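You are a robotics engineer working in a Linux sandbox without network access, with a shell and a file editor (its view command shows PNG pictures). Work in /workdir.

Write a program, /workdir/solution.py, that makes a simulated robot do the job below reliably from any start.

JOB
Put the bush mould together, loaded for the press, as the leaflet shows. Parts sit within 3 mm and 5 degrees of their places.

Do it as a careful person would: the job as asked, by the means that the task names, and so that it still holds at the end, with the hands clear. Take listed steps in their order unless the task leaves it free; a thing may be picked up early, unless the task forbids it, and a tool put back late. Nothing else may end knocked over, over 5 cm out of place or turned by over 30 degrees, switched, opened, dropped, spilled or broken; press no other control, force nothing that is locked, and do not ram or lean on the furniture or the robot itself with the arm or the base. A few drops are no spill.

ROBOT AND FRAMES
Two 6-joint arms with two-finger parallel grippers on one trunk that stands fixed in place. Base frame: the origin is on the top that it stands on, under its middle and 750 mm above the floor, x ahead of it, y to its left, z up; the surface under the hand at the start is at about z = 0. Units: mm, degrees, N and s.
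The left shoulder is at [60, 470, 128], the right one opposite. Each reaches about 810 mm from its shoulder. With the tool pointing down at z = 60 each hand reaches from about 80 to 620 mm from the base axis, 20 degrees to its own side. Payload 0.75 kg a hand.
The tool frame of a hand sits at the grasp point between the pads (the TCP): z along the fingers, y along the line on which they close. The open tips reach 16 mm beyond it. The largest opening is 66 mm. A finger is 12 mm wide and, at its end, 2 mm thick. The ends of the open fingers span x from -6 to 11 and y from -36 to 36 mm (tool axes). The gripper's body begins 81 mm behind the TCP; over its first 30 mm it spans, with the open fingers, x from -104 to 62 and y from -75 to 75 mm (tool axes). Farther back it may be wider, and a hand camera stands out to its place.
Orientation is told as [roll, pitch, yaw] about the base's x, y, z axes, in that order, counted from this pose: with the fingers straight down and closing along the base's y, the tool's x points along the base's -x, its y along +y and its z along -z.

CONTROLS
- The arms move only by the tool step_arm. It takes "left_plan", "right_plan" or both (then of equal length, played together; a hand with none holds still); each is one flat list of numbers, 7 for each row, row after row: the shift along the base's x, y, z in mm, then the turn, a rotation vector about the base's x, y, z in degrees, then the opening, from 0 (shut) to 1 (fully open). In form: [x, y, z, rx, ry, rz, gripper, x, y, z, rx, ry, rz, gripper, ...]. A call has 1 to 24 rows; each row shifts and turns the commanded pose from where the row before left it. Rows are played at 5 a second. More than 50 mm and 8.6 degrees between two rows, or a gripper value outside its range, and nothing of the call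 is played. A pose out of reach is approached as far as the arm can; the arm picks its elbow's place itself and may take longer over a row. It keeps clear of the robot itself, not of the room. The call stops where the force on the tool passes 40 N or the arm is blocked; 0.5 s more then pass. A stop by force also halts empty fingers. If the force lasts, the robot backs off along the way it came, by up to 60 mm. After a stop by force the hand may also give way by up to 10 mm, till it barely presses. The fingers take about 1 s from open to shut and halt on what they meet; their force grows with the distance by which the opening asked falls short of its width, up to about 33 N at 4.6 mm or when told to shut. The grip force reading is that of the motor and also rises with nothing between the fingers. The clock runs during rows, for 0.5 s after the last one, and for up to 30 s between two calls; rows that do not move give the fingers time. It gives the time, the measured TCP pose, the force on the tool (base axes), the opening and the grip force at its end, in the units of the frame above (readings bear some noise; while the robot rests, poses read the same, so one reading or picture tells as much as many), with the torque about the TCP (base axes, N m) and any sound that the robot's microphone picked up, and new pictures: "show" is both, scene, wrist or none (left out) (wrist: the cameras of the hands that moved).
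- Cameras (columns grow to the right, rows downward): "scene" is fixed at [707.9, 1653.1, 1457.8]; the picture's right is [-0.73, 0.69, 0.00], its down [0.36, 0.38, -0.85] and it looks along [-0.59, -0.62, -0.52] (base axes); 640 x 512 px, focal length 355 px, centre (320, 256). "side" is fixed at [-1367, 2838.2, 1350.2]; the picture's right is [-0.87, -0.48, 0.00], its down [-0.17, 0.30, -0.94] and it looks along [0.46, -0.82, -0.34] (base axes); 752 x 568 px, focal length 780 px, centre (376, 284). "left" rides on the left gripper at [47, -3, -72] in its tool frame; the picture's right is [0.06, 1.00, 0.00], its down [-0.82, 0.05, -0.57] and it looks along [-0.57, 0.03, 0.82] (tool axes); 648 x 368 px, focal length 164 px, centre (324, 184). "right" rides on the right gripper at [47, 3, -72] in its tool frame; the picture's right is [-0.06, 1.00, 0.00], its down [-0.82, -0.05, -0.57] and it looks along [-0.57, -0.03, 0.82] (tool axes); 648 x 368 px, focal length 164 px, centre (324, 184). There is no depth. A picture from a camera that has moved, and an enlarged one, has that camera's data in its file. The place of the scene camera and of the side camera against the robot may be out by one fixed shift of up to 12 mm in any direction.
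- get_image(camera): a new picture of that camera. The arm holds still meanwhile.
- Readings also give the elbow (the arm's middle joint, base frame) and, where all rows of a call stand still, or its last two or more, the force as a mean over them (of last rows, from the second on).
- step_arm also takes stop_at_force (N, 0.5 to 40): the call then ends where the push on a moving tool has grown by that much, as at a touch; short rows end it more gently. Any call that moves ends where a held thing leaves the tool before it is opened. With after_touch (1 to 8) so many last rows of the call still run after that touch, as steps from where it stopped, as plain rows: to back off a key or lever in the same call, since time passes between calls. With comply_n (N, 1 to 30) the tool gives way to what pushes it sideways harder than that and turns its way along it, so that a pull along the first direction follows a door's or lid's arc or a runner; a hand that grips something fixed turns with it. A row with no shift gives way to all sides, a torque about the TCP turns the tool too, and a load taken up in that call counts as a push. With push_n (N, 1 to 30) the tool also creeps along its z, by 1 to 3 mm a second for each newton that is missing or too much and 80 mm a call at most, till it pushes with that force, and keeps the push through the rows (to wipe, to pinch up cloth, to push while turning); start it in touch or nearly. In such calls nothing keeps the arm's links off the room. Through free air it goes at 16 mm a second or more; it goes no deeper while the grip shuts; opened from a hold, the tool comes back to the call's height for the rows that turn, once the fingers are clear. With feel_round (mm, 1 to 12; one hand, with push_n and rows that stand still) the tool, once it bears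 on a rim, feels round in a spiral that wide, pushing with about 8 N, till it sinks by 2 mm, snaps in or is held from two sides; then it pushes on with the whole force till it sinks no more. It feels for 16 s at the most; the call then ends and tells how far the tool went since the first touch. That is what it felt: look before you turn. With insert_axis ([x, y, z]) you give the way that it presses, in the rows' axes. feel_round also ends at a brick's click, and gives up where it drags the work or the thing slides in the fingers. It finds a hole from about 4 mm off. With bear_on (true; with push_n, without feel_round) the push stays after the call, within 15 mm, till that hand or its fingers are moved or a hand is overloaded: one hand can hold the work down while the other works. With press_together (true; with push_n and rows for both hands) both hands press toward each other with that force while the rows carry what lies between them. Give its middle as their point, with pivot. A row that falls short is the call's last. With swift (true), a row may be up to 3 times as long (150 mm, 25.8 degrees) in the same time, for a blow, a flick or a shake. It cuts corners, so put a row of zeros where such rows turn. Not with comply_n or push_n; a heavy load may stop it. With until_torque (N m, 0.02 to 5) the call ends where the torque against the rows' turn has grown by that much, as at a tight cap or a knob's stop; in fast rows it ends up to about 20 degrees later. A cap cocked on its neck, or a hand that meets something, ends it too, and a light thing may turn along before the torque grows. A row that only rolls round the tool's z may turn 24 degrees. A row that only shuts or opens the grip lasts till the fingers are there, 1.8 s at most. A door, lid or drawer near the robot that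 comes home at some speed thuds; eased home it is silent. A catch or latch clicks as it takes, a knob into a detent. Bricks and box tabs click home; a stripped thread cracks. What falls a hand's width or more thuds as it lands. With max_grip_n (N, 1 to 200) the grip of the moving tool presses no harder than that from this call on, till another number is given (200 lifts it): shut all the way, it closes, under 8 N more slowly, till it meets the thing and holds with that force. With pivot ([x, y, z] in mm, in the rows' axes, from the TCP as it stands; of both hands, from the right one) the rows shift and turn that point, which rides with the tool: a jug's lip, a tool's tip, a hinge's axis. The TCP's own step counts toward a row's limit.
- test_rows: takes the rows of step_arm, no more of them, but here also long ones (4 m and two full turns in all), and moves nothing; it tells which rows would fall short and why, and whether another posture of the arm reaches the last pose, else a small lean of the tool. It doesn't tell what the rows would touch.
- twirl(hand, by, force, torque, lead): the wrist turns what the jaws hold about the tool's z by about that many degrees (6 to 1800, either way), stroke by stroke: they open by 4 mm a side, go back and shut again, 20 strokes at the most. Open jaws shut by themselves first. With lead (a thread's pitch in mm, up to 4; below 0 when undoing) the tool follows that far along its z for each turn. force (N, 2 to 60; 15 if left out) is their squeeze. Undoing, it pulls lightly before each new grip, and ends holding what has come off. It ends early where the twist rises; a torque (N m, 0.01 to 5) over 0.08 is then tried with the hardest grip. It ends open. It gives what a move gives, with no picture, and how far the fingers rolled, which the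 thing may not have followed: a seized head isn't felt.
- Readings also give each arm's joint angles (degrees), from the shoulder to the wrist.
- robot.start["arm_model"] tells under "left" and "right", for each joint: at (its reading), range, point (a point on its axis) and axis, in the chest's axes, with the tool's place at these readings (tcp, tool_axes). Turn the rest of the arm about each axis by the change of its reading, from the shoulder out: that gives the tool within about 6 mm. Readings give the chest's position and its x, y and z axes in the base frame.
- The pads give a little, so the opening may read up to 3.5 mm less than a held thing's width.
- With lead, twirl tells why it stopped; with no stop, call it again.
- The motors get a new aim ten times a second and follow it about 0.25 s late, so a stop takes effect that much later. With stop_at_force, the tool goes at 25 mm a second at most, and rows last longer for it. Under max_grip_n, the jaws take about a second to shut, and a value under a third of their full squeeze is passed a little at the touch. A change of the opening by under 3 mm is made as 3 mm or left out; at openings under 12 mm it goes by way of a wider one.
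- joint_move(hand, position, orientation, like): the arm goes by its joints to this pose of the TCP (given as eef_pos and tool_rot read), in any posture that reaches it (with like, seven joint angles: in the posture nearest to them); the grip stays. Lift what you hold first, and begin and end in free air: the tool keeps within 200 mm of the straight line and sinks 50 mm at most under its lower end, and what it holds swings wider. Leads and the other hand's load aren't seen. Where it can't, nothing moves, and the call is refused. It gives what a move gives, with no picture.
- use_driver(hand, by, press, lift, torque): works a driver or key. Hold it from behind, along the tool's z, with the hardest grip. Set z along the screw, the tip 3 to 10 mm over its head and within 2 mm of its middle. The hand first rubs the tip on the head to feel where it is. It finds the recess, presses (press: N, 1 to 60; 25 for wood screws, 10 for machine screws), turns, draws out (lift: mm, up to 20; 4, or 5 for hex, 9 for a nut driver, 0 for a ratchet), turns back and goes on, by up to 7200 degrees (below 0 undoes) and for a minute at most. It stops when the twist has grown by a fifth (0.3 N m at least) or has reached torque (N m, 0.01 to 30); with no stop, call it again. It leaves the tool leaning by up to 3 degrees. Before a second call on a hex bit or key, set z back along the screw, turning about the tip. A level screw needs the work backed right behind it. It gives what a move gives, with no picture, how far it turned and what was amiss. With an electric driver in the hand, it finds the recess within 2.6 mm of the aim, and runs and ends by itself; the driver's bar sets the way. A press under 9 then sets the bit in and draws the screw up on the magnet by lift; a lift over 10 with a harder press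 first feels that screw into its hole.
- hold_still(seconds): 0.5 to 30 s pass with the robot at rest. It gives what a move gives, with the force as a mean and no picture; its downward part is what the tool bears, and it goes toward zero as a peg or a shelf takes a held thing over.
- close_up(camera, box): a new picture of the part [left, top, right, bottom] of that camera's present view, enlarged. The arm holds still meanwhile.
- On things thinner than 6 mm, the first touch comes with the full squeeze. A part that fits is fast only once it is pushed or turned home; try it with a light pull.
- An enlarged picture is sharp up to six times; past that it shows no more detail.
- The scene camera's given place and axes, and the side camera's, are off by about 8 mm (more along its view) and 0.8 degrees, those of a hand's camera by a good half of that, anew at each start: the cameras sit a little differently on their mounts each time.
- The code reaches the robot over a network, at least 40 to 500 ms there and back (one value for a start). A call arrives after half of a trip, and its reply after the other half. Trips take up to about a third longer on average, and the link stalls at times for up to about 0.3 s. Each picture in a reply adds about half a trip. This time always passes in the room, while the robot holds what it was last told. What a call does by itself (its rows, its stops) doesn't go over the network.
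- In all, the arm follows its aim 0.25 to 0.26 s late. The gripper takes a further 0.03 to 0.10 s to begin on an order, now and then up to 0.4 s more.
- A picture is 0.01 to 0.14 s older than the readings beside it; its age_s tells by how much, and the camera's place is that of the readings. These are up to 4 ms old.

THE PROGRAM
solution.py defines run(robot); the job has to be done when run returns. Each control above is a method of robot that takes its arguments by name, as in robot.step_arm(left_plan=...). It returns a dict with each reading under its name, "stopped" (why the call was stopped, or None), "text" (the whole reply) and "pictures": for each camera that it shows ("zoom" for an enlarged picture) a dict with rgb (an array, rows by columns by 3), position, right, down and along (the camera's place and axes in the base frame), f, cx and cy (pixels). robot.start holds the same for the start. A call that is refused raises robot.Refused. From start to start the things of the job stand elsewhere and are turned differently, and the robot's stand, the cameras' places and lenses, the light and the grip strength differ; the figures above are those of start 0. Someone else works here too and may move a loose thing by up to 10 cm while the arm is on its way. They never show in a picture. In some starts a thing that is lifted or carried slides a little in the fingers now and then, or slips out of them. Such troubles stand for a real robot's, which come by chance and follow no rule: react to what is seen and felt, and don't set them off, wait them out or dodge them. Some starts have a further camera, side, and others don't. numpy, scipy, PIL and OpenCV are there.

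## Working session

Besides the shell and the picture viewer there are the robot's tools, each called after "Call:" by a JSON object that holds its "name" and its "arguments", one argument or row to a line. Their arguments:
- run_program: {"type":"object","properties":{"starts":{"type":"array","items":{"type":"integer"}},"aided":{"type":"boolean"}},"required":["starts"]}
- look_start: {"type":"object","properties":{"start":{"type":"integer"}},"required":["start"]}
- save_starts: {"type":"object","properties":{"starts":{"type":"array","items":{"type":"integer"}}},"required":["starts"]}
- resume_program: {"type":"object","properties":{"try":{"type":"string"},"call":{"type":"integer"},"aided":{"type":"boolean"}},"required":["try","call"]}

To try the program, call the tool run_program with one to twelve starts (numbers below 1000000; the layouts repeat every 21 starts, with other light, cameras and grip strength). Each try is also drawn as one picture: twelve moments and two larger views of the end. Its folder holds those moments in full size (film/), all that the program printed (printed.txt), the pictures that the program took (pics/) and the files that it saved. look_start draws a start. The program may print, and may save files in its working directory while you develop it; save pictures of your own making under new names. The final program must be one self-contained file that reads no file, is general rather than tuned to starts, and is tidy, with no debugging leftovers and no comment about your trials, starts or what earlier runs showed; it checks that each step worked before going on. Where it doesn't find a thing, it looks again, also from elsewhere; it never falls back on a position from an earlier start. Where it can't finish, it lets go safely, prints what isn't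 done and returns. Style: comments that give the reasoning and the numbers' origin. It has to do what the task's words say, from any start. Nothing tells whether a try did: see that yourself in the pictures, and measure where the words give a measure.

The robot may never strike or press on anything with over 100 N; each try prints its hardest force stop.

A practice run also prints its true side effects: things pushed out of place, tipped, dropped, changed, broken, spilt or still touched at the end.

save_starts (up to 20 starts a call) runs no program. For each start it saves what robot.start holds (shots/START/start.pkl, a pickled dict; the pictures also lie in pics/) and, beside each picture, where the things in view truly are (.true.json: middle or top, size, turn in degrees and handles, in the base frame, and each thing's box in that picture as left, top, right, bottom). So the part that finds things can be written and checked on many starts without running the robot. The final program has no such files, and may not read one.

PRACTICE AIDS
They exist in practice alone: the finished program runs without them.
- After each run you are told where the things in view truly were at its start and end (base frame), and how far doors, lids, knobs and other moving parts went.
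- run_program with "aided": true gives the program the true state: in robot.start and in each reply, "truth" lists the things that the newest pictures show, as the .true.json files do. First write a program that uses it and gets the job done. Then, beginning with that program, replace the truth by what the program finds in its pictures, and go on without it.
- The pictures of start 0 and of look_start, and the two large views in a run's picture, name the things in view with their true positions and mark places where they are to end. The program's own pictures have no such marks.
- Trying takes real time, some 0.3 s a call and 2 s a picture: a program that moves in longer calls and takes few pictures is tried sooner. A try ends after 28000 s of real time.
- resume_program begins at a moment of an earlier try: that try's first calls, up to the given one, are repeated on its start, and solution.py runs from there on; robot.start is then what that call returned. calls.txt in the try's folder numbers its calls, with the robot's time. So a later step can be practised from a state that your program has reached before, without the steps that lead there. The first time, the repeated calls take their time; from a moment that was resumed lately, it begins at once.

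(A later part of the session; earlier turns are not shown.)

```bash
cd /workdir; cat src/20_vision.py
```

```text
# ---------------------------------------------------------------- pictures

WIDTH, HEIGHT, FOCAL = 648, 368, 163.5      # a hand camera's whole picture
FAINT = 2.5     # grey levels a pixel: an edge this steep counts half (grain is about 0.7)


class View:
    """One picture with the arm's state. Its camera pose follows the arm's calibration."""

    def __init__(self, arm, picture):
        self.arm, self.q, self.opening = arm, arm.q.copy(), arm.opening
        self.f, self.centre = picture["f"], np.array([picture["cx"], picture["cy"]]) - 0.5
        self.rgb = np.asarray(picture["rgb"])
        self.smooth = cv2.GaussianBlur(self.rgb.astype(np.float32), (0, 0), 0.7)
        self.update()
        # Which pixels show no finger, with room for the camera's place being a little off.
        self.free = np.ones((HEIGHT, WIDTH), np.uint8)
        for frame in finger_frames(self.opening):
            outline = self.project(apply(self.tool @ frame, FINGER.points[FINGER.points[:, 2] > -50]))
            cv2.fillConvexPoly(self.free, cv2.convexHull(outline.astype(np.int32)), 0)
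        self.free = cv2.erode(self.free, np.ones((int(self.f / 50) + 3,) * 2))
        self.table = np.percentile(self.smooth[::8, ::8].reshape(-1, 3), 75, axis=0) + 1

    def update(self):
        self.tool = self.arm.tool(self.q)
        self.camera = self.tool @ self.arm.mount

    def pixels(self, local):
        return local[..., :2] / np.maximum(local[..., 2:], 1.0) * self.f + self.centre

    def project(self, points):
        return self.pixels(apply(inverse(self.camera), points))

    def scale(self, points):
        """Pixels to a millimetre at these points."""
        return self.f / np.maximum((points - self.camera[:3, 3]) @ self.camera[:3, 2], 20)

    def ground(self, uv, height):
        """Where the rays through these pixels meet a level plane (3 m off, near the horizon)."""
        rays = unit(np.c_[(uv - self.centre) / self.f, np.ones(len(uv))]) @ self.camera[:3, :3].T
        return self.camera[:2, 3] + rays[:, :2] * (height - self.camera[2, 3]) / np.minimum(rays[:, 2:], -0.08)

    def covers(self, points):
        local = apply(inverse(self.camera), points)
        uv = self.pixels(local)
        return local[:, 2].max() > 20 and (uv.max(0) > 0).all() and (uv.min(0) < (WIDTH, HEIGHT)).all()

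    def sees(self, points, others=()):
        """Which points lie in the picture and behind neither a finger nor one of `others`."""
        uv = self.project(points)
        free = ((uv > 2) & (uv < (WIDTH - 3, HEIGHT - 3))).all(-1)
        fingers = [(FINGER, self.tool @ frame) for frame in finger_frames(self.opening)]
        free[free] = in_sight(self.camera[:3, 3], points[free], fingers + solids_of(others))
        return free

    def samples(self, shape, T, others):
        """The edge points of a shape at T that show here, and their normals in the picture."""
        points, along = shape.edges(apply(inverse(T), self.camera[:3, 3]))
        points, along = apply(T, points), along @ T[:3, :3].T
        if others is not None:
            seen = self.sees(points, others)
            points, along = points[seen], along[seen]
        uv = self.project(points)
        normals = unit(self.project(points + 0.1 * along) - uv)[:, ::-1] * (1, -1)
        return points, uv, normals

    def tints(self, shape, T, others):
        """Colours within a shape's outline, as shares of the table's (most of any picture)."""
        solid = shape.solids[0]
        points = apply(T, solid.middle + 0.9 * (solid.points - solid.middle))
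        points = points[self.sees(points, others)]
        return lookup(self.smooth, self.project(points)[None])[0] / self.table if len(points) else np.zeros((0, 3))

    def edge_peaks(self, uv, normals, reach):
        """Along each normal: the sub-pixel offsets of the edges and how much each counts."""
        steps = np.arange(-reach - 2, reach + 3)[None, :, None]
        profile = sum(lookup(self.smooth, (uv + k * normals[:, ::-1] * (1, -1))[:, None]
                             + steps * normals[:, None]) for k in (-1.5, 0, 1.5)) / 3
        slope = np.sqrt(((profile[:, 2:] - profile[:, :-2]) ** 2).mean(2)) / 2
        a, b, c = slope[:, :-2], slope[:, 1:-1], slope[:, 2:]
        peak = (b >= a) & (b > c)
        offsets = np.arange(-reach, reach + 1) + peak * 0.5 * (a - c) / np.minimum(a - 2 * b + c, -1e-6)
        # Sharpening puts weaker echoes beside an edge; they count by their share of it.
        echo = b / np.maximum(cv2.dilate(slope, np.ones((1, 7)))[:, 1:-1], 1e-3)
        return offsets, peak * echo * b ** 2 / (b ** 2 + FAINT ** 2)


def lookup(image, uv):
    uv = uv.astype(np.float32)
    return cv2.remap(image, uv[..., 0], uv[..., 1], cv2.INTER_LINEAR, borderMode=cv2.BORDER_REPLICATE)


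class Match:
    """A shape's pose in pictures: `score` is the share of its `count` edge points found."""

    def __init__(self, T, score=0.0, count=0, information=None):
        self.T, self.score, self.count, self.information = T, score, count, information

    def merit(self):
        return self.score * self.count / (self.count + 20)


def fit(shape, T, views, spread, reach=2.0, slop=0.25, others=(), prior=None):
    """Pull a shape from T onto the edges in `views`.

    Each sample is drawn to the edges within `reach` mm, then to ever nearer ones, down to
    `slop` mm or a pixel. `spread` is how far the pose may be from `prior` (T if none is given),
    as a nudge.
    """
    prior = T if prior is None else prior
    stiffness = np.diag(1 / np.square(spread)) if np.ndim(spread) == 1 else np.linalg.inv(spread)
    views = [view for view in views if view.covers(apply(T, shape.corners()))]
    if not views:
        return Match(T)
    scale = np.median([view.scale(T[:3, 3]) for view in views])
    first, last = max(1.0, reach * scale), max(1.0, slop * scale)
    for width in np.r_[np.geomspace(max(first, last), last, int(np.log(first / last + 1) / 0.45) + 2), last]:
        rows = []
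        for view in views:
            points, uv, normals = view.samples(shape, T, others)
            if len(points):
                local = apply(inverse(view.camera), points)
                pull = np.c_[normals, -(normals * local[:, :2]).sum(1) / local[:, 2]]
                pull = view.f / local[:, 2:] * pull @ view.camera[:3, :3].T
                rows.append((np.c_[np.cross(points - T[:3, 3], pull), pull],
                             *view.edge_peaks(uv, normals, int(2.5 * width) + 1)))
        if not rows:
            return Match(T)
        J, offsets, strength = (np.vstack(column) for column in zip(*rows))
        x, back = np.zeros(6), gap(prior, T)
        for _ in range(3):
            w = strength * np.exp(-0.5 * ((offsets - (J @ x)[:, None]) / width) ** 2)
            total = w.sum(1)
            # Neighbouring samples share their errors, so four count as one reading.
            weighted = J.T * (total / (total + 0.2)) / (4 * width ** 2)
            information = weighted @ J
            x = np.linalg.solve(information + stiffness,
                                weighted @ ((w * offsets).sum(1) / (total + 1e-9)) + stiffness @ back)
        T = nudge(T, x)
    return Match(T, float(w.max(1).mean()), len(J), information)


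def best(matches):
    """The best of some matches; one that rests on few edge points counts for less."""
    return max(matches, key=Match.merit, default=Match(np.eye(4)))


def edge_map(views, height, low, size, step):
    """The views' edges laid on a level plane, where only those at its height coincide.

    Each is a complex number with twice the gradient's angle, so dark on light is the same as
    light on dark, and a length that saturates at 1, so faint edges count as much as strong ones.
    """
    total, weight = np.zeros(size[::-1], np.complex64), np.full(size[::-1], 1e-3, np.float32)
    for view in views:
        outline = (view.ground(np.array([(0, 0), (WIDTH, 0), (0, HEIGHT), (WIDTH, HEIGHT)]), height) - low) / step
        (x0, y0), (x1, y1) = (np.clip(v, 0, size).astype(int) for v in (outline.min(0), outline.max(0)))
        if min(x1 - x0, y1 - y0) < 5:
            continue
        x, y = np.meshgrid(low[0] + step * np.arange(x0, x1), low[1] + step * np.arange(y0, y1))
        grid = np.dstack([x, y, np.full_like(x, height)])
        uv, scale = view.project(grid), view.scale(grid)
        blur = 0.7 * step * np.median(scale)
        image = lookup(cv2.GaussianBlur(view.smooth, (0, 0), blur) if blur > 0.8 else view.smooth, uv)
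        gx, gy = (cv2.Sobel(image, cv2.CV_32F, i, 1 - i, scale=1 / 8) for i in (1, 0))
        # Near and steep views tell more than far and slanting ones.
        share = cv2.remap(view.free, *np.moveaxis(uv.astype(np.float32), 2, 0), cv2.INTER_NEAREST)
        share = share * (scale * np.abs(unit(grid - view.camera[:3, 3])[..., 2]) ** 2) ** 2
        field = (gx * gx - gy * gy + 2j * gx * gy).mean(2) / ((gx * gx + gy * gy).mean(2) + FAINT ** 2)
        total[y0:y1, x0:x1] += share * field
        weight[y0:y1, x0:x1] += share
    return total / weight


def candidates(shape, rest, yaws, views, low, high, count):
    """Likely poses of a shape that lies as `rest`, between the corners `low` and `high`: where
    its outline from above best covers the views' edges. `yaws` is the angle it may be turned by."""
    points, along = shape.edges(apply(inverse(rest), (0, 0, 1e4)))
    points, along = apply(rest, points), along @ rest[:3, :3].T
    level = np.abs(along[:, 2]) < 0.1
    top = level & (np.abs(points[:, 2] - np.percentile(points[level, 2], 70, method="nearest")) < 3)
    points, along = points[top], along[top]
    place, normal = points[:, 0] + 1j * points[:, 1], along[:, 1] - 1j * along[:, 0]
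    radius = np.abs(place).max()
    step = max(0.8, radius / 45)
    low = np.array(low, float) - radius
    size = np.array([cv2.getOptimalDFTSize(int(v)) for v in (np.array(high) + radius - low) / step])
    spectrum = fft2(edge_map(views, points[:, 2].mean(), low, size, step))
    scores, turns = np.zeros(size[::-1], np.float32), np.zeros(size[::-1])
    # From one turn to the next the outline's far end moves by two cells.
    for yaw in np.arange(0, yaws + 1e-6, 2 * step / radius):
        cells = place * np.exp(1j * yaw) / step
        template = np.zeros(size[::-1], np.complex64)
        np.add.at(template, (np.rint(cells.imag).astype(int), np.rint(cells.real).astype(int)),
                  (normal * np.exp(1j * yaw)) ** 2 / len(place))
        score = ifft2(spectrum * fft2(template).conj()).real
        turns[score > scores] = yaw
        scores = np.maximum(scores, score)
    rim = int(radius / step)
    peaks = scores >= np.maximum(cv2.dilate(scores, np.ones((9, 9))), 0.12)
    rows, columns = np.array(np.nonzero(peaks[rim:-rim, rim:-rim])) + rim
    return [flat(*(low + step * np.array([columns[i], rows[i]])), 0, turns[rows[i], columns[i]]) @ rest
            for i in np.argsort(-scores[rows, columns])[:count]]
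```

```bash
cd /workdir; cat src/30_arm.py
```

```text
# ---------------------------------------------------------------- an arm

JOINTS = [0, 1, 3, 4, 5, 6]         # the third of the seven readings is a dummy
# Half the band in which each joint stays put by friction, and the band's middle (measured with
# 2 mm steps). The shoulder's are for the wrist 400 mm out, and grow with that distance.
FRICTION = np.array([0.14, 0.64, 0.38, 0.15, 0.15, 0.13]) * DEG
SAG = np.array([0, -0.8, -0.37, 0, 0, 0]) * DEG
SAG_PER_KG = np.array([0, -1.0, -0.5, 0, 0, 0]) * DEG
# How far off the readings may be: six joint zeros, the camera's mount, the arm's foot.
ERROR_SPREAD = np.r_[np.array([1, 1, 1, 3, 2, 2]) * DEG, [0.4 * DEG] * 3, [4.0] * 3,
                     [0.3 * DEG] * 3, 3.0, 3.0, 1.0]
# Joint ranges clear of the postures in which a small step of the tool is a large one of the
# joints: the arm stretched or folded, the wrist straight or over the shoulder.
EASY = np.array([(-60, -58, 16, -100, 20, -180), (150, 180, 166, 100, 180, 180)])
REST = 1        # rows without a shift that end a move, as the arm follows 0.25 s late


class Arm:
    """One arm: where its tool truly is, and moves that allow for its joints' friction."""

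    def __init__(self, robot, name):
        self.robot, self.name = robot, name
        self.side = 1 if name == "left" else -1
        start, model = robot.start, robot.start["arm_model"][name]
        chest = pose(np.array(start["chest axes"]).T, start["chest position"])
        self.axes = unit(np.array(model["axis"])[JOINTS] @ chest[:3, :3].T)
        self.points = apply(chest, np.array(model["point"])[JOINTS])
        self.zero = np.array(model["at"])[JOINTS] * DEG
        low, high = np.array(model["range"])[JOINTS].T
        self.limits = np.array([np.maximum(low + 4, EASY[0]), np.minimum(high - 4, EASY[1])]) * DEG
        u, _, v = np.linalg.svd(np.array(model["tool_axes"]).T)
        self.home = chest @ pose(u @ v, model["tcp"])
        self.shoulder = self.points[1]
        self.read(start)
        picture = start["pictures"][name]
        u, _, v = np.linalg.svd(np.array([picture[k] for k in ("right", "down", "along")]).T)
        self.told_mount = inverse(self.home) @ pose(u @ v, picture["position"])
        self.set_errors(np.zeros(18))
        self.aim, self.aim_known = None, False
        self.grip, self.held = MAX_OPENING, None
        # Command minus reading for each joint: the band's middle and half width, learnt on the way.
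        self.band = np.c_[SAG, FRICTION]
        self.doubt = np.array([np.diag([0.7 * DEG, 0.3 * h]) ** 2 for h in FRICTION])
        self.heading = np.zeros(6)

    # -- kinematics

    def chain(self, q):
        """The tool pose that joint readings q stand for, and its Jacobian as nudges."""
        R, t, axes, points = np.eye(3), np.zeros(3), [], []
        for axis, point, angle in zip(self.axes, self.points, q - self.zero):
            axes.append(R @ axis)
            points.append(R @ point + t)
            R = R @ turn(axis * angle)
            t = points[-1] - R @ point
        T = pose(R, t) @ self.home
        return T, np.c_[axes, np.cross(axes, T[:3, 3] - points)].T

    def set_errors(self, errors):
        self.errors = errors
        self.mount = nudge(self.told_mount, errors[6:12])
        foot = pose(p=self.points[0])
        self.foot = nudge(foot, errors[12:]) @ inverse(foot)

    def tool(self, q=None):
        """Where the tool truly is at readings q (now, if none are given)."""
        return self.foot @ self.chain((self.q if q is None else q) + self.errors[:6])[0]

    def solve(self, T, seed=None):
        """The readings at which the tool truly is at T, or None if it can't get there."""
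        goal = inverse(self.foot) @ T
        q = self.rough(goal) if seed is None else seed + self.errors[:6]
        if q is None:
            return None
        for _ in range(12):
            now, J = self.chain(q)
            miss = gap(goal, now)
            if norm(miss[3:]) < 0.02 and norm(miss[:3]) < 1e-4:
                q = q - self.errors[:6]
                return q if self.slack(q) > 0 else None
            q = q + np.clip(np.linalg.lstsq(J, miss, rcond=None)[0], -0.5, 0.5)
        return None

    def wrist(self, T):
        """From the shoulder to the wrist, with the tool at T."""
        return apply(T @ inverse(self.home), self.points[4]) - self.shoulder

    def rough(self, T):
        """Elbow-up joint angles for T in closed form, taking the links' offsets as small."""
        wrist = self.wrist(T)
        upper, fore = self.points[2] - self.shoulder, self.points[4] - self.points[2]
        a, b, c = norm(upper), norm(fore), norm(wrist)
        if not 0.2 * (a + b) < c < a + b - 1:
            return None

        def rise(v):
            return np.arctan2(v[2], norm(v[:2]))

        lift = rise(wrist) + np.arccos((a * a + c * c - b * b) / (2 * a * c))
        bend = np.arccos((c * c - a * a - b * b) / (2 * a * b))
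        q = self.zero.copy()
        q[0] += self.axes[0, 2] * wrap(np.arctan2(wrist[1], wrist[0]) - np.arctan2(fore[1], fore[0]))
        q[1] -= lift - np.arctan2(upper[2], upper[:2] @ unit(fore[:2]))
        q[2] += bend - np.arccos(unit(upper) @ unit(fore))
        for _ in range(6):
            now, J = self.chain(q)
            q[3:] += np.clip(np.linalg.lstsq(J[:3, 3:], gap(T, now)[:3], rcond=None)[0], -0.8, 0.8)
        q[5] = wrap(q[5])
        return q

    def slack(self, q):
        """Degrees left to the nearest of the limits that this program keeps to."""
        return np.minimum(q - self.limits[0], self.limits[1] - q).min() / DEG

    # -- moves

    def read(self, reply):
        """Joint angles from a reply: the angles (0.04 degrees of noise) and the pose (0.15 mm)."""
        name = self.name
        q = np.array(reply[name + "_joint angles"])[JOINTS] * DEG
        R = Rotation.from_euler("xyz", reply[name + "_tool_rot"], degrees=True).as_matrix()
        T, J = self.chain(q)
        weights = 1 / np.r_[[0.04 * DEG] * 3, [0.15] * 3] ** 2
        miss = gap(pose(R @ FINGERS_DOWN, reply[name + "_eef_pos"]), T)
        self.q = q + np.linalg.solve(J.T * weights @ J + np.eye(6) / (0.04 * DEG) ** 2, J.T * weights @ miss)
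        self.opening = reply[name + "_opening"]
        self.force = np.array(reply[name + "_contact_force"])

    def play(self, aims, rest=REST, **options):
        """Send commanded poses as rows."""
        rows, aim = [], self.aim
        for new in list(aims) + [aims[-1]] * rest:
            step = gap(new, aim)
            parts = int(max(norm(step[3:]) / 48, norm(step[:3]) / (8.3 * DEG))) + 1
            rows += [np.r_[step[3:] / parts, step[:3] / parts / DEG, self.grip / MAX_OPENING]] * parts
            aim = new
        for i in range(0, len(rows), 24):
            reply = self.robot.step_arm(**{self.name + "_plan": np.ravel(rows[i:i + 24]).tolist()}, **options)
            self.read(reply)
            if reply["stopped"]:
                self.aim, self.aim_known = self.chain(self.q + self.band[:, 0] * self.lever(self.q))[0], False
                raise Trouble("the %s arm was stopped: %s" % (self.name, reply["stopped"]))
        self.aim = aim

    def lever(self, q):
        return np.array([1, max(0.4, norm(self.wrist(self.chain(q)[0])[:2]) / 400), 1, 1, 1, 1])

    def follow(self, path, rest=REST, free=True):
        """Take the joints through the readings in `path`, a row each.

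        A joint trails its command by the edge of its friction band, so the command leads by
        that much in the direction in which the joint has to go. After a move through `free`
        air, what the joints still trail by corrects the bands.
        """
        begin, last, aims = self.q.copy(), self.q, []
        for q in path:
            moving = np.abs(q - last) > 0.02 * DEG
            self.heading = np.where(moving, np.sign(q - last), self.heading)
            last = np.where(moving, q, last)
            command = q + (self.band[:, 0] + self.heading * self.band[:, 1]) * self.lever(q)
            aims.append(self.chain(command)[0])
        self.play(aims, rest)
        if free and self.aim_known:
            self.learn((command - self.q) / self.lever(self.q), np.abs(self.q - begin).max())

    def learn(self, lag, travel):
        """A Kalman step for each joint's band; the bands drift with the posture."""
        drift = 0.15 * DEG + min(0.02 * travel, 0.2 * DEG)
        for j in range(6):
            P = self.doubt[j] + np.diag([drift, 0.15 * drift]) ** 2
            H = np.array([1.0, self.heading[j]])
            gain = P @ H / (H @ P @ H + (0.05 * DEG) ** 2)
            self.band[j] += gain * (lag[j] - H @ self.band[j])
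            self.doubt[j] = P - np.outer(gain, H @ P)
        self.band[:, 1] = np.clip(self.band[:, 1], 0.3 * FRICTION, 2 * FRICTION)

    def hold(self, body):
        """Note what the hand holds now (its pose is in the tool frame), or None."""
        for held, sign in ((self.held, -1), (body, 1)):
            if held:
                self.band[:, 0] += sign * held.kind.weight * SAG_PER_KG
        self.held = body

    def timed(self, corners, pace, start=None):
        """Rows along straight joint moves through `corners`: at most `pace` mm or pace / 5
        degrees of the tool to a row, easing in and out."""
        corners = np.array([self.q if start is None else start] + list(corners))
        steps = [gap(self.tool(b), self.tool(a)) for a, b in zip(corners, corners[1:])]
        turns = np.abs(np.diff(corners, axis=0)).max(1) / DEG
        marks = np.r_[0, np.cumsum([max(norm(s[3:]), 5 * t, 1e-6) for s, t in zip(steps, turns)])]
        count = int(marks[-1] / pace) + 3
        speed = np.minimum(1, np.minimum(np.arange(count) + 1, count - np.arange(count) - 0.5) / 2.5)
        at = np.cumsum(speed) / speed.sum() * marks[-1]
        return np.array([np.interp(at, marks, column) for column in corners.T]).T

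    def reach(self, T, seed=None):
        q = self.solve(T, seed)
        if q is None:
            raise Trouble("a pose is out of the %s arm's reach" % self.name)
        return q

    def slide(self, T, pace=8.0, free=True):
        """Take the tool to T in a straight line; a short one is a single row, which strays least."""
        begin, path = self.tool(), [self.q]
        way = gap(T, begin)
        count = int(max(norm(way[3:]), 200 * norm(way[:3])) / pace) + 1
        for i in range(1, count + 1):
            path.append(self.reach(nudge(begin, way * i / count), path[-1]))
        self.follow(path[1:], REST + (pace > 8), free)

    def step(self, T, points, free=True):
        """One short row towards T that puts the tool's `points` on their vertical lines.

        To turn back one of the three large joints, its command has to jump across the friction
        band (10 mm and more at the tool), and it lands a millimetre off. So these only go on,
        and the wrist makes up the rest by leaning the tool some tenths of a degree.
        """
        now, J = self.tool(), self.chain(self.q + self.errors[:6])[1]
        rows, wanted = [J[:3] / (0.7 * DEG)], [gap(T, now)[:3] / (0.7 * DEG)]
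        for point in points:
            weights = 1 / np.array([0.15, 0.15, 0.7])
            rows.append(weights[:, None] * (J[3:] + np.cross(J[:3].T, now[:3, :3] @ point).T))
            wanted.append(weights * (apply(T, point) - apply(now, point)))
        going = self.heading * (1, 1, 1, 0, 0, 0)
        bounds = np.where(going > 0, 0, -np.inf), np.where(going < 0, 0, np.inf)
        self.follow([self.q + lsq_linear(np.vstack(rows), np.concatenate(wanted), bounds, "bvls").x], REST + 1, free)

    def off_line(self, T, points):
        """How far the tool's `points` are beside where they would be at T."""
        return np.linalg.norm((apply(self.tool(), points) - apply(T, points))[:, :2], axis=1).max()

    def approach(self, T, points, within):
        """Bring the tool down to T in steps, until its `points` are `within` so many mm of their line.

        Every joint arrives from the side from which it will go on downwards: what it trails by
        at one step is what it will trail by at the next.
        """
        first = self.reach(shifted(T, 6 * UP), self.q)
        ahead = self.reach(T, first) - first
        side = np.where(np.abs(ahead) > 0.03 * DEG, np.sign(ahead), np.where(first > self.q, 1, -1))
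        run_up = side * np.maximum(np.abs(ahead), 0.3 * DEG)
        self.follow(np.vstack([self.timed([first - 1.5 * run_up], 14), first - np.outer((0.9, 0.3), run_up)]))
        for height in (3, 0, 0, 0, 0):
            self.step(shifted(T, height * UP), points)
            if not height and self.off_line(T, points) < within and self.tool()[2, 3] < T[2, 3] + 2:
                break
        if max(self.off_line(T, points), self.tool()[2, 3] - T[2, 3]) > within + 3:
            raise Surprise("the %s hand meets something on its way down" % self.name)

    def reset_aim(self):
        """Rows shift a commanded pose that no reading tells. After a joint move it is known."""
        self.aim = self.chain(self.q + self.band[:, 0] * self.lever(self.q))[0]
        angles = Rotation.from_matrix(self.aim[:3, :3] @ FINGERS_DOWN).as_euler("xyz", degrees=True)
        self.read(self.robot.joint_move(hand=self.name, position=self.aim[:3, 3].tolist(), orientation=angles.tolist(),
                                        like=np.insert(self.q / DEG, 2, 0).tolist()))
        self.aim_known = True

    def set_grip(self, opening, **options):
        """A row that only works the fingers lasts until they are there."""
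        self.grip = float(np.clip(opening, 0, MAX_OPENING))
        self.play([self.aim], **options)

    # -- pictures

    def picture(self, points=None, margin=12.0):
        """A picture enlarged on `points` and `margin` mm round them (six times at the most)."""
        if points is None:
            return View(self, self.robot.get_image(camera=self.name)["pictures"][self.name])
        local = apply(inverse(self.tool() @ self.mount), points)
        depth = np.maximum(local[:, 2:], 20)
        uv, edge = local[:, :2] / depth * FOCAL + (WIDTH / 2, HEIGHT / 2), margin * FOCAL / depth
        size = np.array([WIDTH, HEIGHT])
        low, high = np.clip((uv - edge).min(0), 0, size), np.clip((uv + edge).max(0), 0, size)
        half = max(1 / 6, ((high - low) / size).max()) * size / 2
        return self.enlarged(np.clip((low + high) / 2, half, size - half), half)

    def enlarged(self, middle, half):
        box = [int(round(v)) for v in np.r_[middle - half, middle + half]]
        return View(self, self.robot.close_up(camera=self.name, box=box)["pictures"]["zoom"])


def calibrate(arms, sightings, fingertips, base):
    """Fit both arms' errors and the base's pose to what the cameras saw.

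    `sightings` are (view, match) of the mould base and `fingertips` the same of the hands' own
    fingers; each match holds its pose and information relative to the camera.
    """
    def residuals(x):
        for i, arm in enumerate(arms):
            arm.set_errors(x[18 * i:18 * i + 18] * ERROR_SPREAD)
        T = flat(x[36], x[37], base[2, 3], x[38] / 100)
        out = [x[:36]]
        out += [root @ gap(inverse(view.arm.tool(view.q) @ view.arm.mount) @ T, seen)
                for view, seen, root in sightings]
        out += [root @ gap(inverse(view.arm.mount), seen) for view, seen, root in fingertips]
        return np.concatenate(out)

    start = np.r_[np.concatenate([arm.errors / ERROR_SPREAD for arm in arms]), base[:2, 3], 100 * yaw_of(base)]
    result = least_squares(residuals, start, loss="soft_l1", f_scale=2.5, max_nfev=12)
    residuals(result.x)     # leaves the arms with the errors that were found
    return flat(result.x[36], result.x[37], base[2, 3], result.x[38] / 100)


def sighting(view, match):
    """A match relative to its camera, with the root of its information for `calibrate`.

    The readings' own noise (0.2 mm, 0.05 degrees) limits what one picture can tell.
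    """
    to_camera = np.kron(np.eye(2), view.camera[:3, :3].T)
    lever = np.eye(6)
    lever[3:, :3] = np.cross(np.eye(3), match.T[:3, 3] - view.camera[:3, 3]).T
    noise = lever @ np.diag(np.r_[[0.05 * DEG] * 3, [0.2] * 3] ** 2) @ lever.T
    covariance = np.linalg.inv(match.information + 1e-6 * np.eye(6)) + noise
    root = np.linalg.cholesky(np.linalg.inv(to_camera @ covariance @ to_camera.T)).T
    return view, inverse(view.camera) @ match.T, root
```

```bash
cd /workdir; cat src/35_room.py src/40_bench.py
```

```text
# ---------------------------------------------------------------- clearances and ways

FAR = 25.0          # clearances aren't told beyond this
ROOMY = 14.0        # clearance for brisk moves, in which the tool strays by up to about 8 mm


def finger_solids(tool, opening):
    return [(FINGER, tool @ frame) for frame in finger_frames(opening)]


def hand_solids(tool, opening, held=None):
    load = solids_of([Body(held.kind, tool @ held.T)]) if held else []
    return finger_solids(tool, opening) + [(solid, tool) for solid in HAND] + load


def lowest(solids):
    return min(apply(T, solid.corners)[:, 2].min() for solid, T in solids)


def highest(solids):
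    return max(apply(T, solid.corners)[:, 2].max() for solid, T in solids)


def overlaps(body, others):
    points = np.vstack([apply(T, s.middle + 0.7 * (s.points - s.middle)) for s, T in solids_of([body])])
    return any(solid.distance(apply(inverse(T), points)).min() < 0 for solid, T in solids_of(others))


class Obstacles:
    """Solids that stand still."""

    def __init__(self, solids):
        self.solids = [(s, inverse(T), apply(T, s.points)) for s, T in solids]
        self.middles = np.array([apply(T, s.middle) for s, T in solids]).reshape(-1, 3)
        self.radii = np.array([s.radius for s, _ in solids])

    def clearance(self, moving):
        """Two convex bodies meet with an edge of one of them."""
        least = FAR
        for solid, T in moving:
            points, middle = apply(T, solid.points), apply(T, solid.middle)
            for i in np.nonzero(np.linalg.norm(self.middles - middle, axis=1) - self.radii - solid.radius < least)[0]:
                other, back, edges = self.solids[i]
                if other.distance(apply(back, middle)) - solid.radius < least:
                    near = edges[np.linalg.norm(edges - middle, axis=1) < solid.radius + least]
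                    least = min(least, other.distance(apply(back, points)).min(),
                                solid.distance(apply(inverse(T), near)).min(initial=FAR))
        return least


def climb(arm, q, room):
    """Joint readings straight up from q until `room(q)` is ample, or the reach ends."""
    path = [q]
    while room(path[-1]) < ROOMY + 2 and len(path) < 18:
        q = arm.solve(shifted(arm.tool(path[0]), 8 * len(path) * UP), path[-1])
        if q is None:
            break
        path.append(q)
    return path


def way(arm, start, goal, room):
    """Corners of a joint move that keeps `room(q)` mm clear: direct, else higher or nearer.

    Lifting at the shoulder and bending the elbow never leave the reach; the wrist makes up
    for both, so the tool keeps its lean.
    """
    def bent(q, lift, bend):
        change = np.array([0, -lift - 0.6 * bend, bend, 0, lift - 0.4 * bend, 0]) * DEG
        return np.clip(q + change, *arm.limits)

    needed, ways = min(ROOMY, room(start) - 1.5, room(goal) - 1.5), []
    for lift, bend in itertools.product((0, 5, 10, 16, 24), (0, 25, 50, -25)):
        corners = [bent(start, lift, 0), bent(0.8 * start + 0.2 * goal, lift, bend),
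                   bent(0.2 * start + 0.8 * goal, lift, bend), bent(goal, lift, 0), goal]
        ways.append((min(room(q) for q in arm.timed(corners, 14, start)), corners))
        if ways[-1][0] >= needed:
            break
    clear, corners = max(ways, key=lambda w: w[0])
    if clear < min(needed, 6):
        raise Trouble("the %s arm finds no free way" % arm.name)
    return corners


# ---------------------------------------------------------------- the bench

BENCH = np.array([(-40, -560), (660, 460)])      # the part of the top that the hands reach
LEAFLETS = np.array([(300, -400), (750, 850)])   # where a leaflet's foot could be in their way
ROUGH = np.r_[[4 * DEG] * 3, 20, 20, 15]         # how far off an uncalibrated camera may be
LYING_FLAT = np.r_[0.3 * DEG, 0.3 * DEG, 1, 30, 30, 1.0]
FOUND = 0.5     # merit from which a match counts; other things reach about 0.4, a part 0.6 to 0.9
PACE = 32       # mm a row between places: brisk, yet the lagging joints cut corners by little


def level(base):
    return flat(*base[:2, 3], BASE.height / 2, yaw_of(base))


def has_colour(kind, T, views, others):
    """Black parts have a quarter of the top's brightness, brass has half its share of blue."""
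    if not kind.colour:
        return True
    tints = np.vstack([view.tints(kind.shape, T, others) for view in views])
    if not len(tints):
        return False
    if kind.colour == "black":
        return np.percentile(tints.mean(1), 25) < 0.42
    return np.percentile(tints[:, 2] / (tints[:, 0] + 0.01), 25) < 0.7


class Bench:
    """Both arms and what is known to stand where."""

    def __init__(self, robot):
        self.robot = robot
        self.arms = [Arm(robot, "left"), Arm(robot, "right")]
        self.own = [Body(MAST, np.eye(4))] + [Body(ARM_FOOT, flat(*arm.shoulder[:2])) for arm in self.arms]
        self.base = None
        self.mould = [Body(BASE, np.eye(4))]    # the base and the parts in it, in the base's frame
        self.scenery, self.loose = [], []
        # A hand in transit keeps above the guide pins until the bench has been seen, then above
        # the small parts (41 mm), wherever someone may have moved them.
        self.floor = 100.0
        self.surveys = 0
        self.active = None

    def built(self, base=None):
        return [Body(body.kind, (self.base if base is None else base) @ body.T) for body in self.mould]

    def bodies(self):
        return self.own + self.scenery + self.loose + ([] if self.base is None else self.built())

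    # -- getting about

    def travel(self, arm, T):
        """Straight up out of tight places, across, and straight down to T; the other arm makes way."""
        if self.active not in (None, arm):
            self.park(self.active)
        self.active = arm
        obstacles = Obstacles(solids_of(self.bodies()))

        def room(q):
            moving = hand_solids(arm.tool(q), max(arm.opening, arm.grip), arm.held)
            return min(obstacles.clearance(moving), lowest(moving) - self.floor)

        out, down = climb(arm, arm.q, room), climb(arm, arm.reach(T), room)[::-1]
        if not arm.aim_known:
            arm.follow(arm.timed(out, 10))
            arm.reset_aim()
            out = [arm.q]
        legs = [(out, 12), ([out[-1]] + way(arm, out[-1], down[0], room), PACE), (down, 12)]
        arm.follow(np.vstack([arm.timed(leg[1:], pace, leg[0]) for leg, pace in legs if len(leg) > 1]), rest=2)

    def park(self, arm):
        self.travel(arm, pose(attitude(0, 0), (230, arm.side * 380, 220)))
        self.active = None

    # -- calibration

    def sight_base(self, arm, view):
        """Find the base in a whole picture, then measure it in an enlarged one."""
        starts = candidates(BASE.shape, BASE.rest, np.pi, [view], *BENCH, 4)
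        rough = best(fit(BASE.shape, T, [view], ROUGH, 6) for T in starts)
        if rough.merit() < 0.55:
            return None
        view = arm.picture(apply(rough.T, BASE.shape.corners()))
        match = best(fit(BASE.shape, rough.T, [view], ROUGH, reach) for reach in (1.5, 3, 6))
        return (view, match) if match.merit() > 0.65 else None

    def sight_fingertips(self, arm):
        shape = fingertips_shape(arm.opening)
        view = arm.picture(apply(arm.tool(), shape.sharp[:, 0]), 10)
        starts = [view.tool @ pose(p=shift) for shift in itertools.product((-4, 0, 4), (-4, 0, 4), (-4, 4))]
        match = best(fit(shape, T, [view], np.r_[[0.5 * DEG] * 3, 5, 5, 5], 3, 0.2, None, view.tool) for T in starts)
        return [sighting(view, match)] if match.score > 0.72 else []

    def calibrate(self):
        """Each hand's camera looks at the mould base from seven sides, and at its own fingers."""
        sightings, fingertips = [], []

        def add(view, match):
            match.T = facing(match.T, self.base)
            sightings.append(sighting(view, match))
            self.base = calibrate(self.arms, sightings, fingertips, self.base)

        for arm in self.arms:
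            arm.reset_aim()
            self.park(arm)
        for arm in self.arms:
            for x in (260, 140, 380):
                self.travel(arm, pose(attitude(0, 0), (x, arm.side * 60, 220)))
                found = self.sight_base(arm, arm.picture())
                if found:
                    break
            else:
                raise Trouble("the %s hand's camera doesn't find the mould base" % arm.name)
            if self.base is None:
                self.base = level(facing(found[1].T, flat(0, 0, 0, -np.pi / 2)))
            fingertips += self.sight_fingertips(arm)
            add(*found)
            outward = np.arctan2(*(self.base[:3, 3] - arm.shoulder)[1::-1])
            for yaw, lean, distance, beyond in ((70, 0, 230, -70), (0, 12, 210, -30), (-80, 0, 230, -70),
                                                (-35, 30, 230, 0), (35, 35, 290, 0), (0, 20, 270, -70)):
                R = attitude(outward + yaw * DEG, lean * DEG)
                target = self.base[:3, 3] + beyond * np.array([np.cos(outward), np.sin(outward), 0])
                T = pose(R, target - R @ (arm.mount[:3, 3] + distance * np.array([-0.1, 0, 1])))
                if arm.solve(T) is None:
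                    continue
                self.travel(arm, T)
                view, near = arm.picture(apply(self.base, BASE.shape.corners()), 20), self.base[:2, 3]
                starts = candidates(BASE.shape, BASE.rest, np.pi, [view], near - 30, near + 30, 2) + [self.base]
                match = best(fit(BASE.shape, T, [view], ROUGH, reach) for T in starts for reach in (2, 5))
                if match.merit() > FOUND:
                    add(view, match)
            fingertips += self.sight_fingertips(arm)
        self.base = calibrate(self.arms, sightings, fingertips, self.base)

    # -- what stands where

    def survey(self):
        """Each camera sees its side of the bench strip by strip, from other places each time.

        The fingers are in the picture's lower half, so the upper one is taken, enlarged twice.
        """
        ahead, aside, inward = ((0, 200, 0), (-25, 130, 25), (20, 290, -20))[self.surveys % 3]
        self.surveys += 1
        views, half = [], np.array([WIDTH, HEIGHT]) / 4
        for arm in sorted(self.arms, key=lambda arm: arm is not self.active):
            arm.grip = MAX_OPENING
            for x, lean in ((390, 25), (370, 0), (230, 0), (90, 0)):
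                T = pose(attitude(-arm.side * inward * DEG, lean * DEG), (x + ahead, arm.side * aside, 200))
                if arm.solve(T) is not None and Obstacles(solids_of(self.bodies())).clearance(hand_solids(T, MAX_OPENING)) > ROOMY:
                    self.travel(arm, T)
                    views += [arm.enlarged(half * (i, 1) + (shift, 0), half) for i, shift in ((1, 12), (3, -12))]
        return views

    def recognise(self, kind, starts, views, count, reach=2.5, within=()):
        """Up to `count` things of a kind that the views show near the poses `starts`."""
        known = self.bodies()
        taken, found = [body for body in known if body not in within], []
        matches = [fit(kind.shape, T, views, LYING_FLAT, reach, 0.7, known)
                   for T in starts if not overlaps(Body(kind, T), taken)]
        for match in sorted(matches, key=Match.merit, reverse=True):
            body = Body(kind, match.T)
            if (len(found) < count and match.merit() > FOUND and not overlaps(body, taken + found)
                    and has_colour(kind, match.T, views, known)):
                found.append(body)
        return found

    def search(self, kind, rest, views, count, area=BENCH):
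        """Things of a kind that lie as `rest`. A small outline fits in many places, so many are tried."""
        yaws = 0 if kind.is_round and tilt_of(rest) < 1 else np.pi
        starts = candidates(kind.shape, rest, yaws, views, *area, 8 if kind.length > 100 else 70)
        return self.recognise(kind, starts, views, count)

    def identify(self, views, wanted):
        """Find the mould, the scenery and the `wanted` parts; returns those that are missing."""
        mould = Assembly(self.mould)
        match = fit(mould, self.base, views, LYING_FLAT, 3, 0.7)
        if match.merit() < FOUND:
            starts = candidates(BASE.shape, BASE.rest, np.pi, views, *BENCH, 8)
            match = best([match] + [fit(mould, facing(T, self.base), views, LYING_FLAT, 3, 0.7) for T in starts])
        self.base = level(match.T)
        self.scenery, self.loose = [], []
        blocks = self.search(BLOCK, BLOCK.rest, views, 1)
        self.scenery += blocks
        # Only a leaflet's foot line lies level, and that tells little of where it ends.
        feet = candidates(LEAFLET.shape, flat(0, 0, 0, -30 * DEG), 60 * DEG, views, *LEAFLETS, 16)
        self.scenery += self.recognise(LEAFLET, [T @ flat(x, y) for T in feet for x in (0, 7, 14) for y in (-16, 0, 16)], views, 2, 4)

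        def missing(kind):
            return wanted.count(kind) - sum(body.kind is kind for body in self.loose)

        # Large things come first, as their edges mimic small ones.
        kinds = sorted(dict.fromkeys(wanted), key=lambda kind: -kind.length)
        for kind in kinds:
            if kind is GUIDE_PIN:
                starts = [block.T @ place for block in blocks for place in BLOCK_PLACES]
                self.loose += self.recognise(kind, starts, views, missing(kind), within=blocks)
            else:
                self.loose += self.search(kind, kind.rest, views, missing(kind))
        # What has slipped from a hand may lie on its side, or on top of something.
        supports = [(0.0, BENCH)]
        for body in self.built() + blocks + self.loose:
            if body.kind.length > 100:
                corners = apply(body.T, body.shape.corners())
                supports.append((corners[:, 2].max(), (corners[:, :2].min(0), corners[:, :2].max(0))))
        for (height, area), kind in itertools.product(supports, kinds):
            lying = [pose(turn([0, np.pi / 2, 0]), kind.width / 2 * UP)] if kind.is_round else []
            for rest in lying + [kind.rest]:
                if missing(kind):
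                    self.loose += self.search(kind, shifted(rest, height * UP), views, missing(kind), area)
        self.floor = 32.0
        return [kind for kind in kinds if missing(kind)]

    def take_stock(self, wanted):
        views = []
        for _ in range(3):
            views += self.survey()
            if not self.identify(views, wanted):
                break
```

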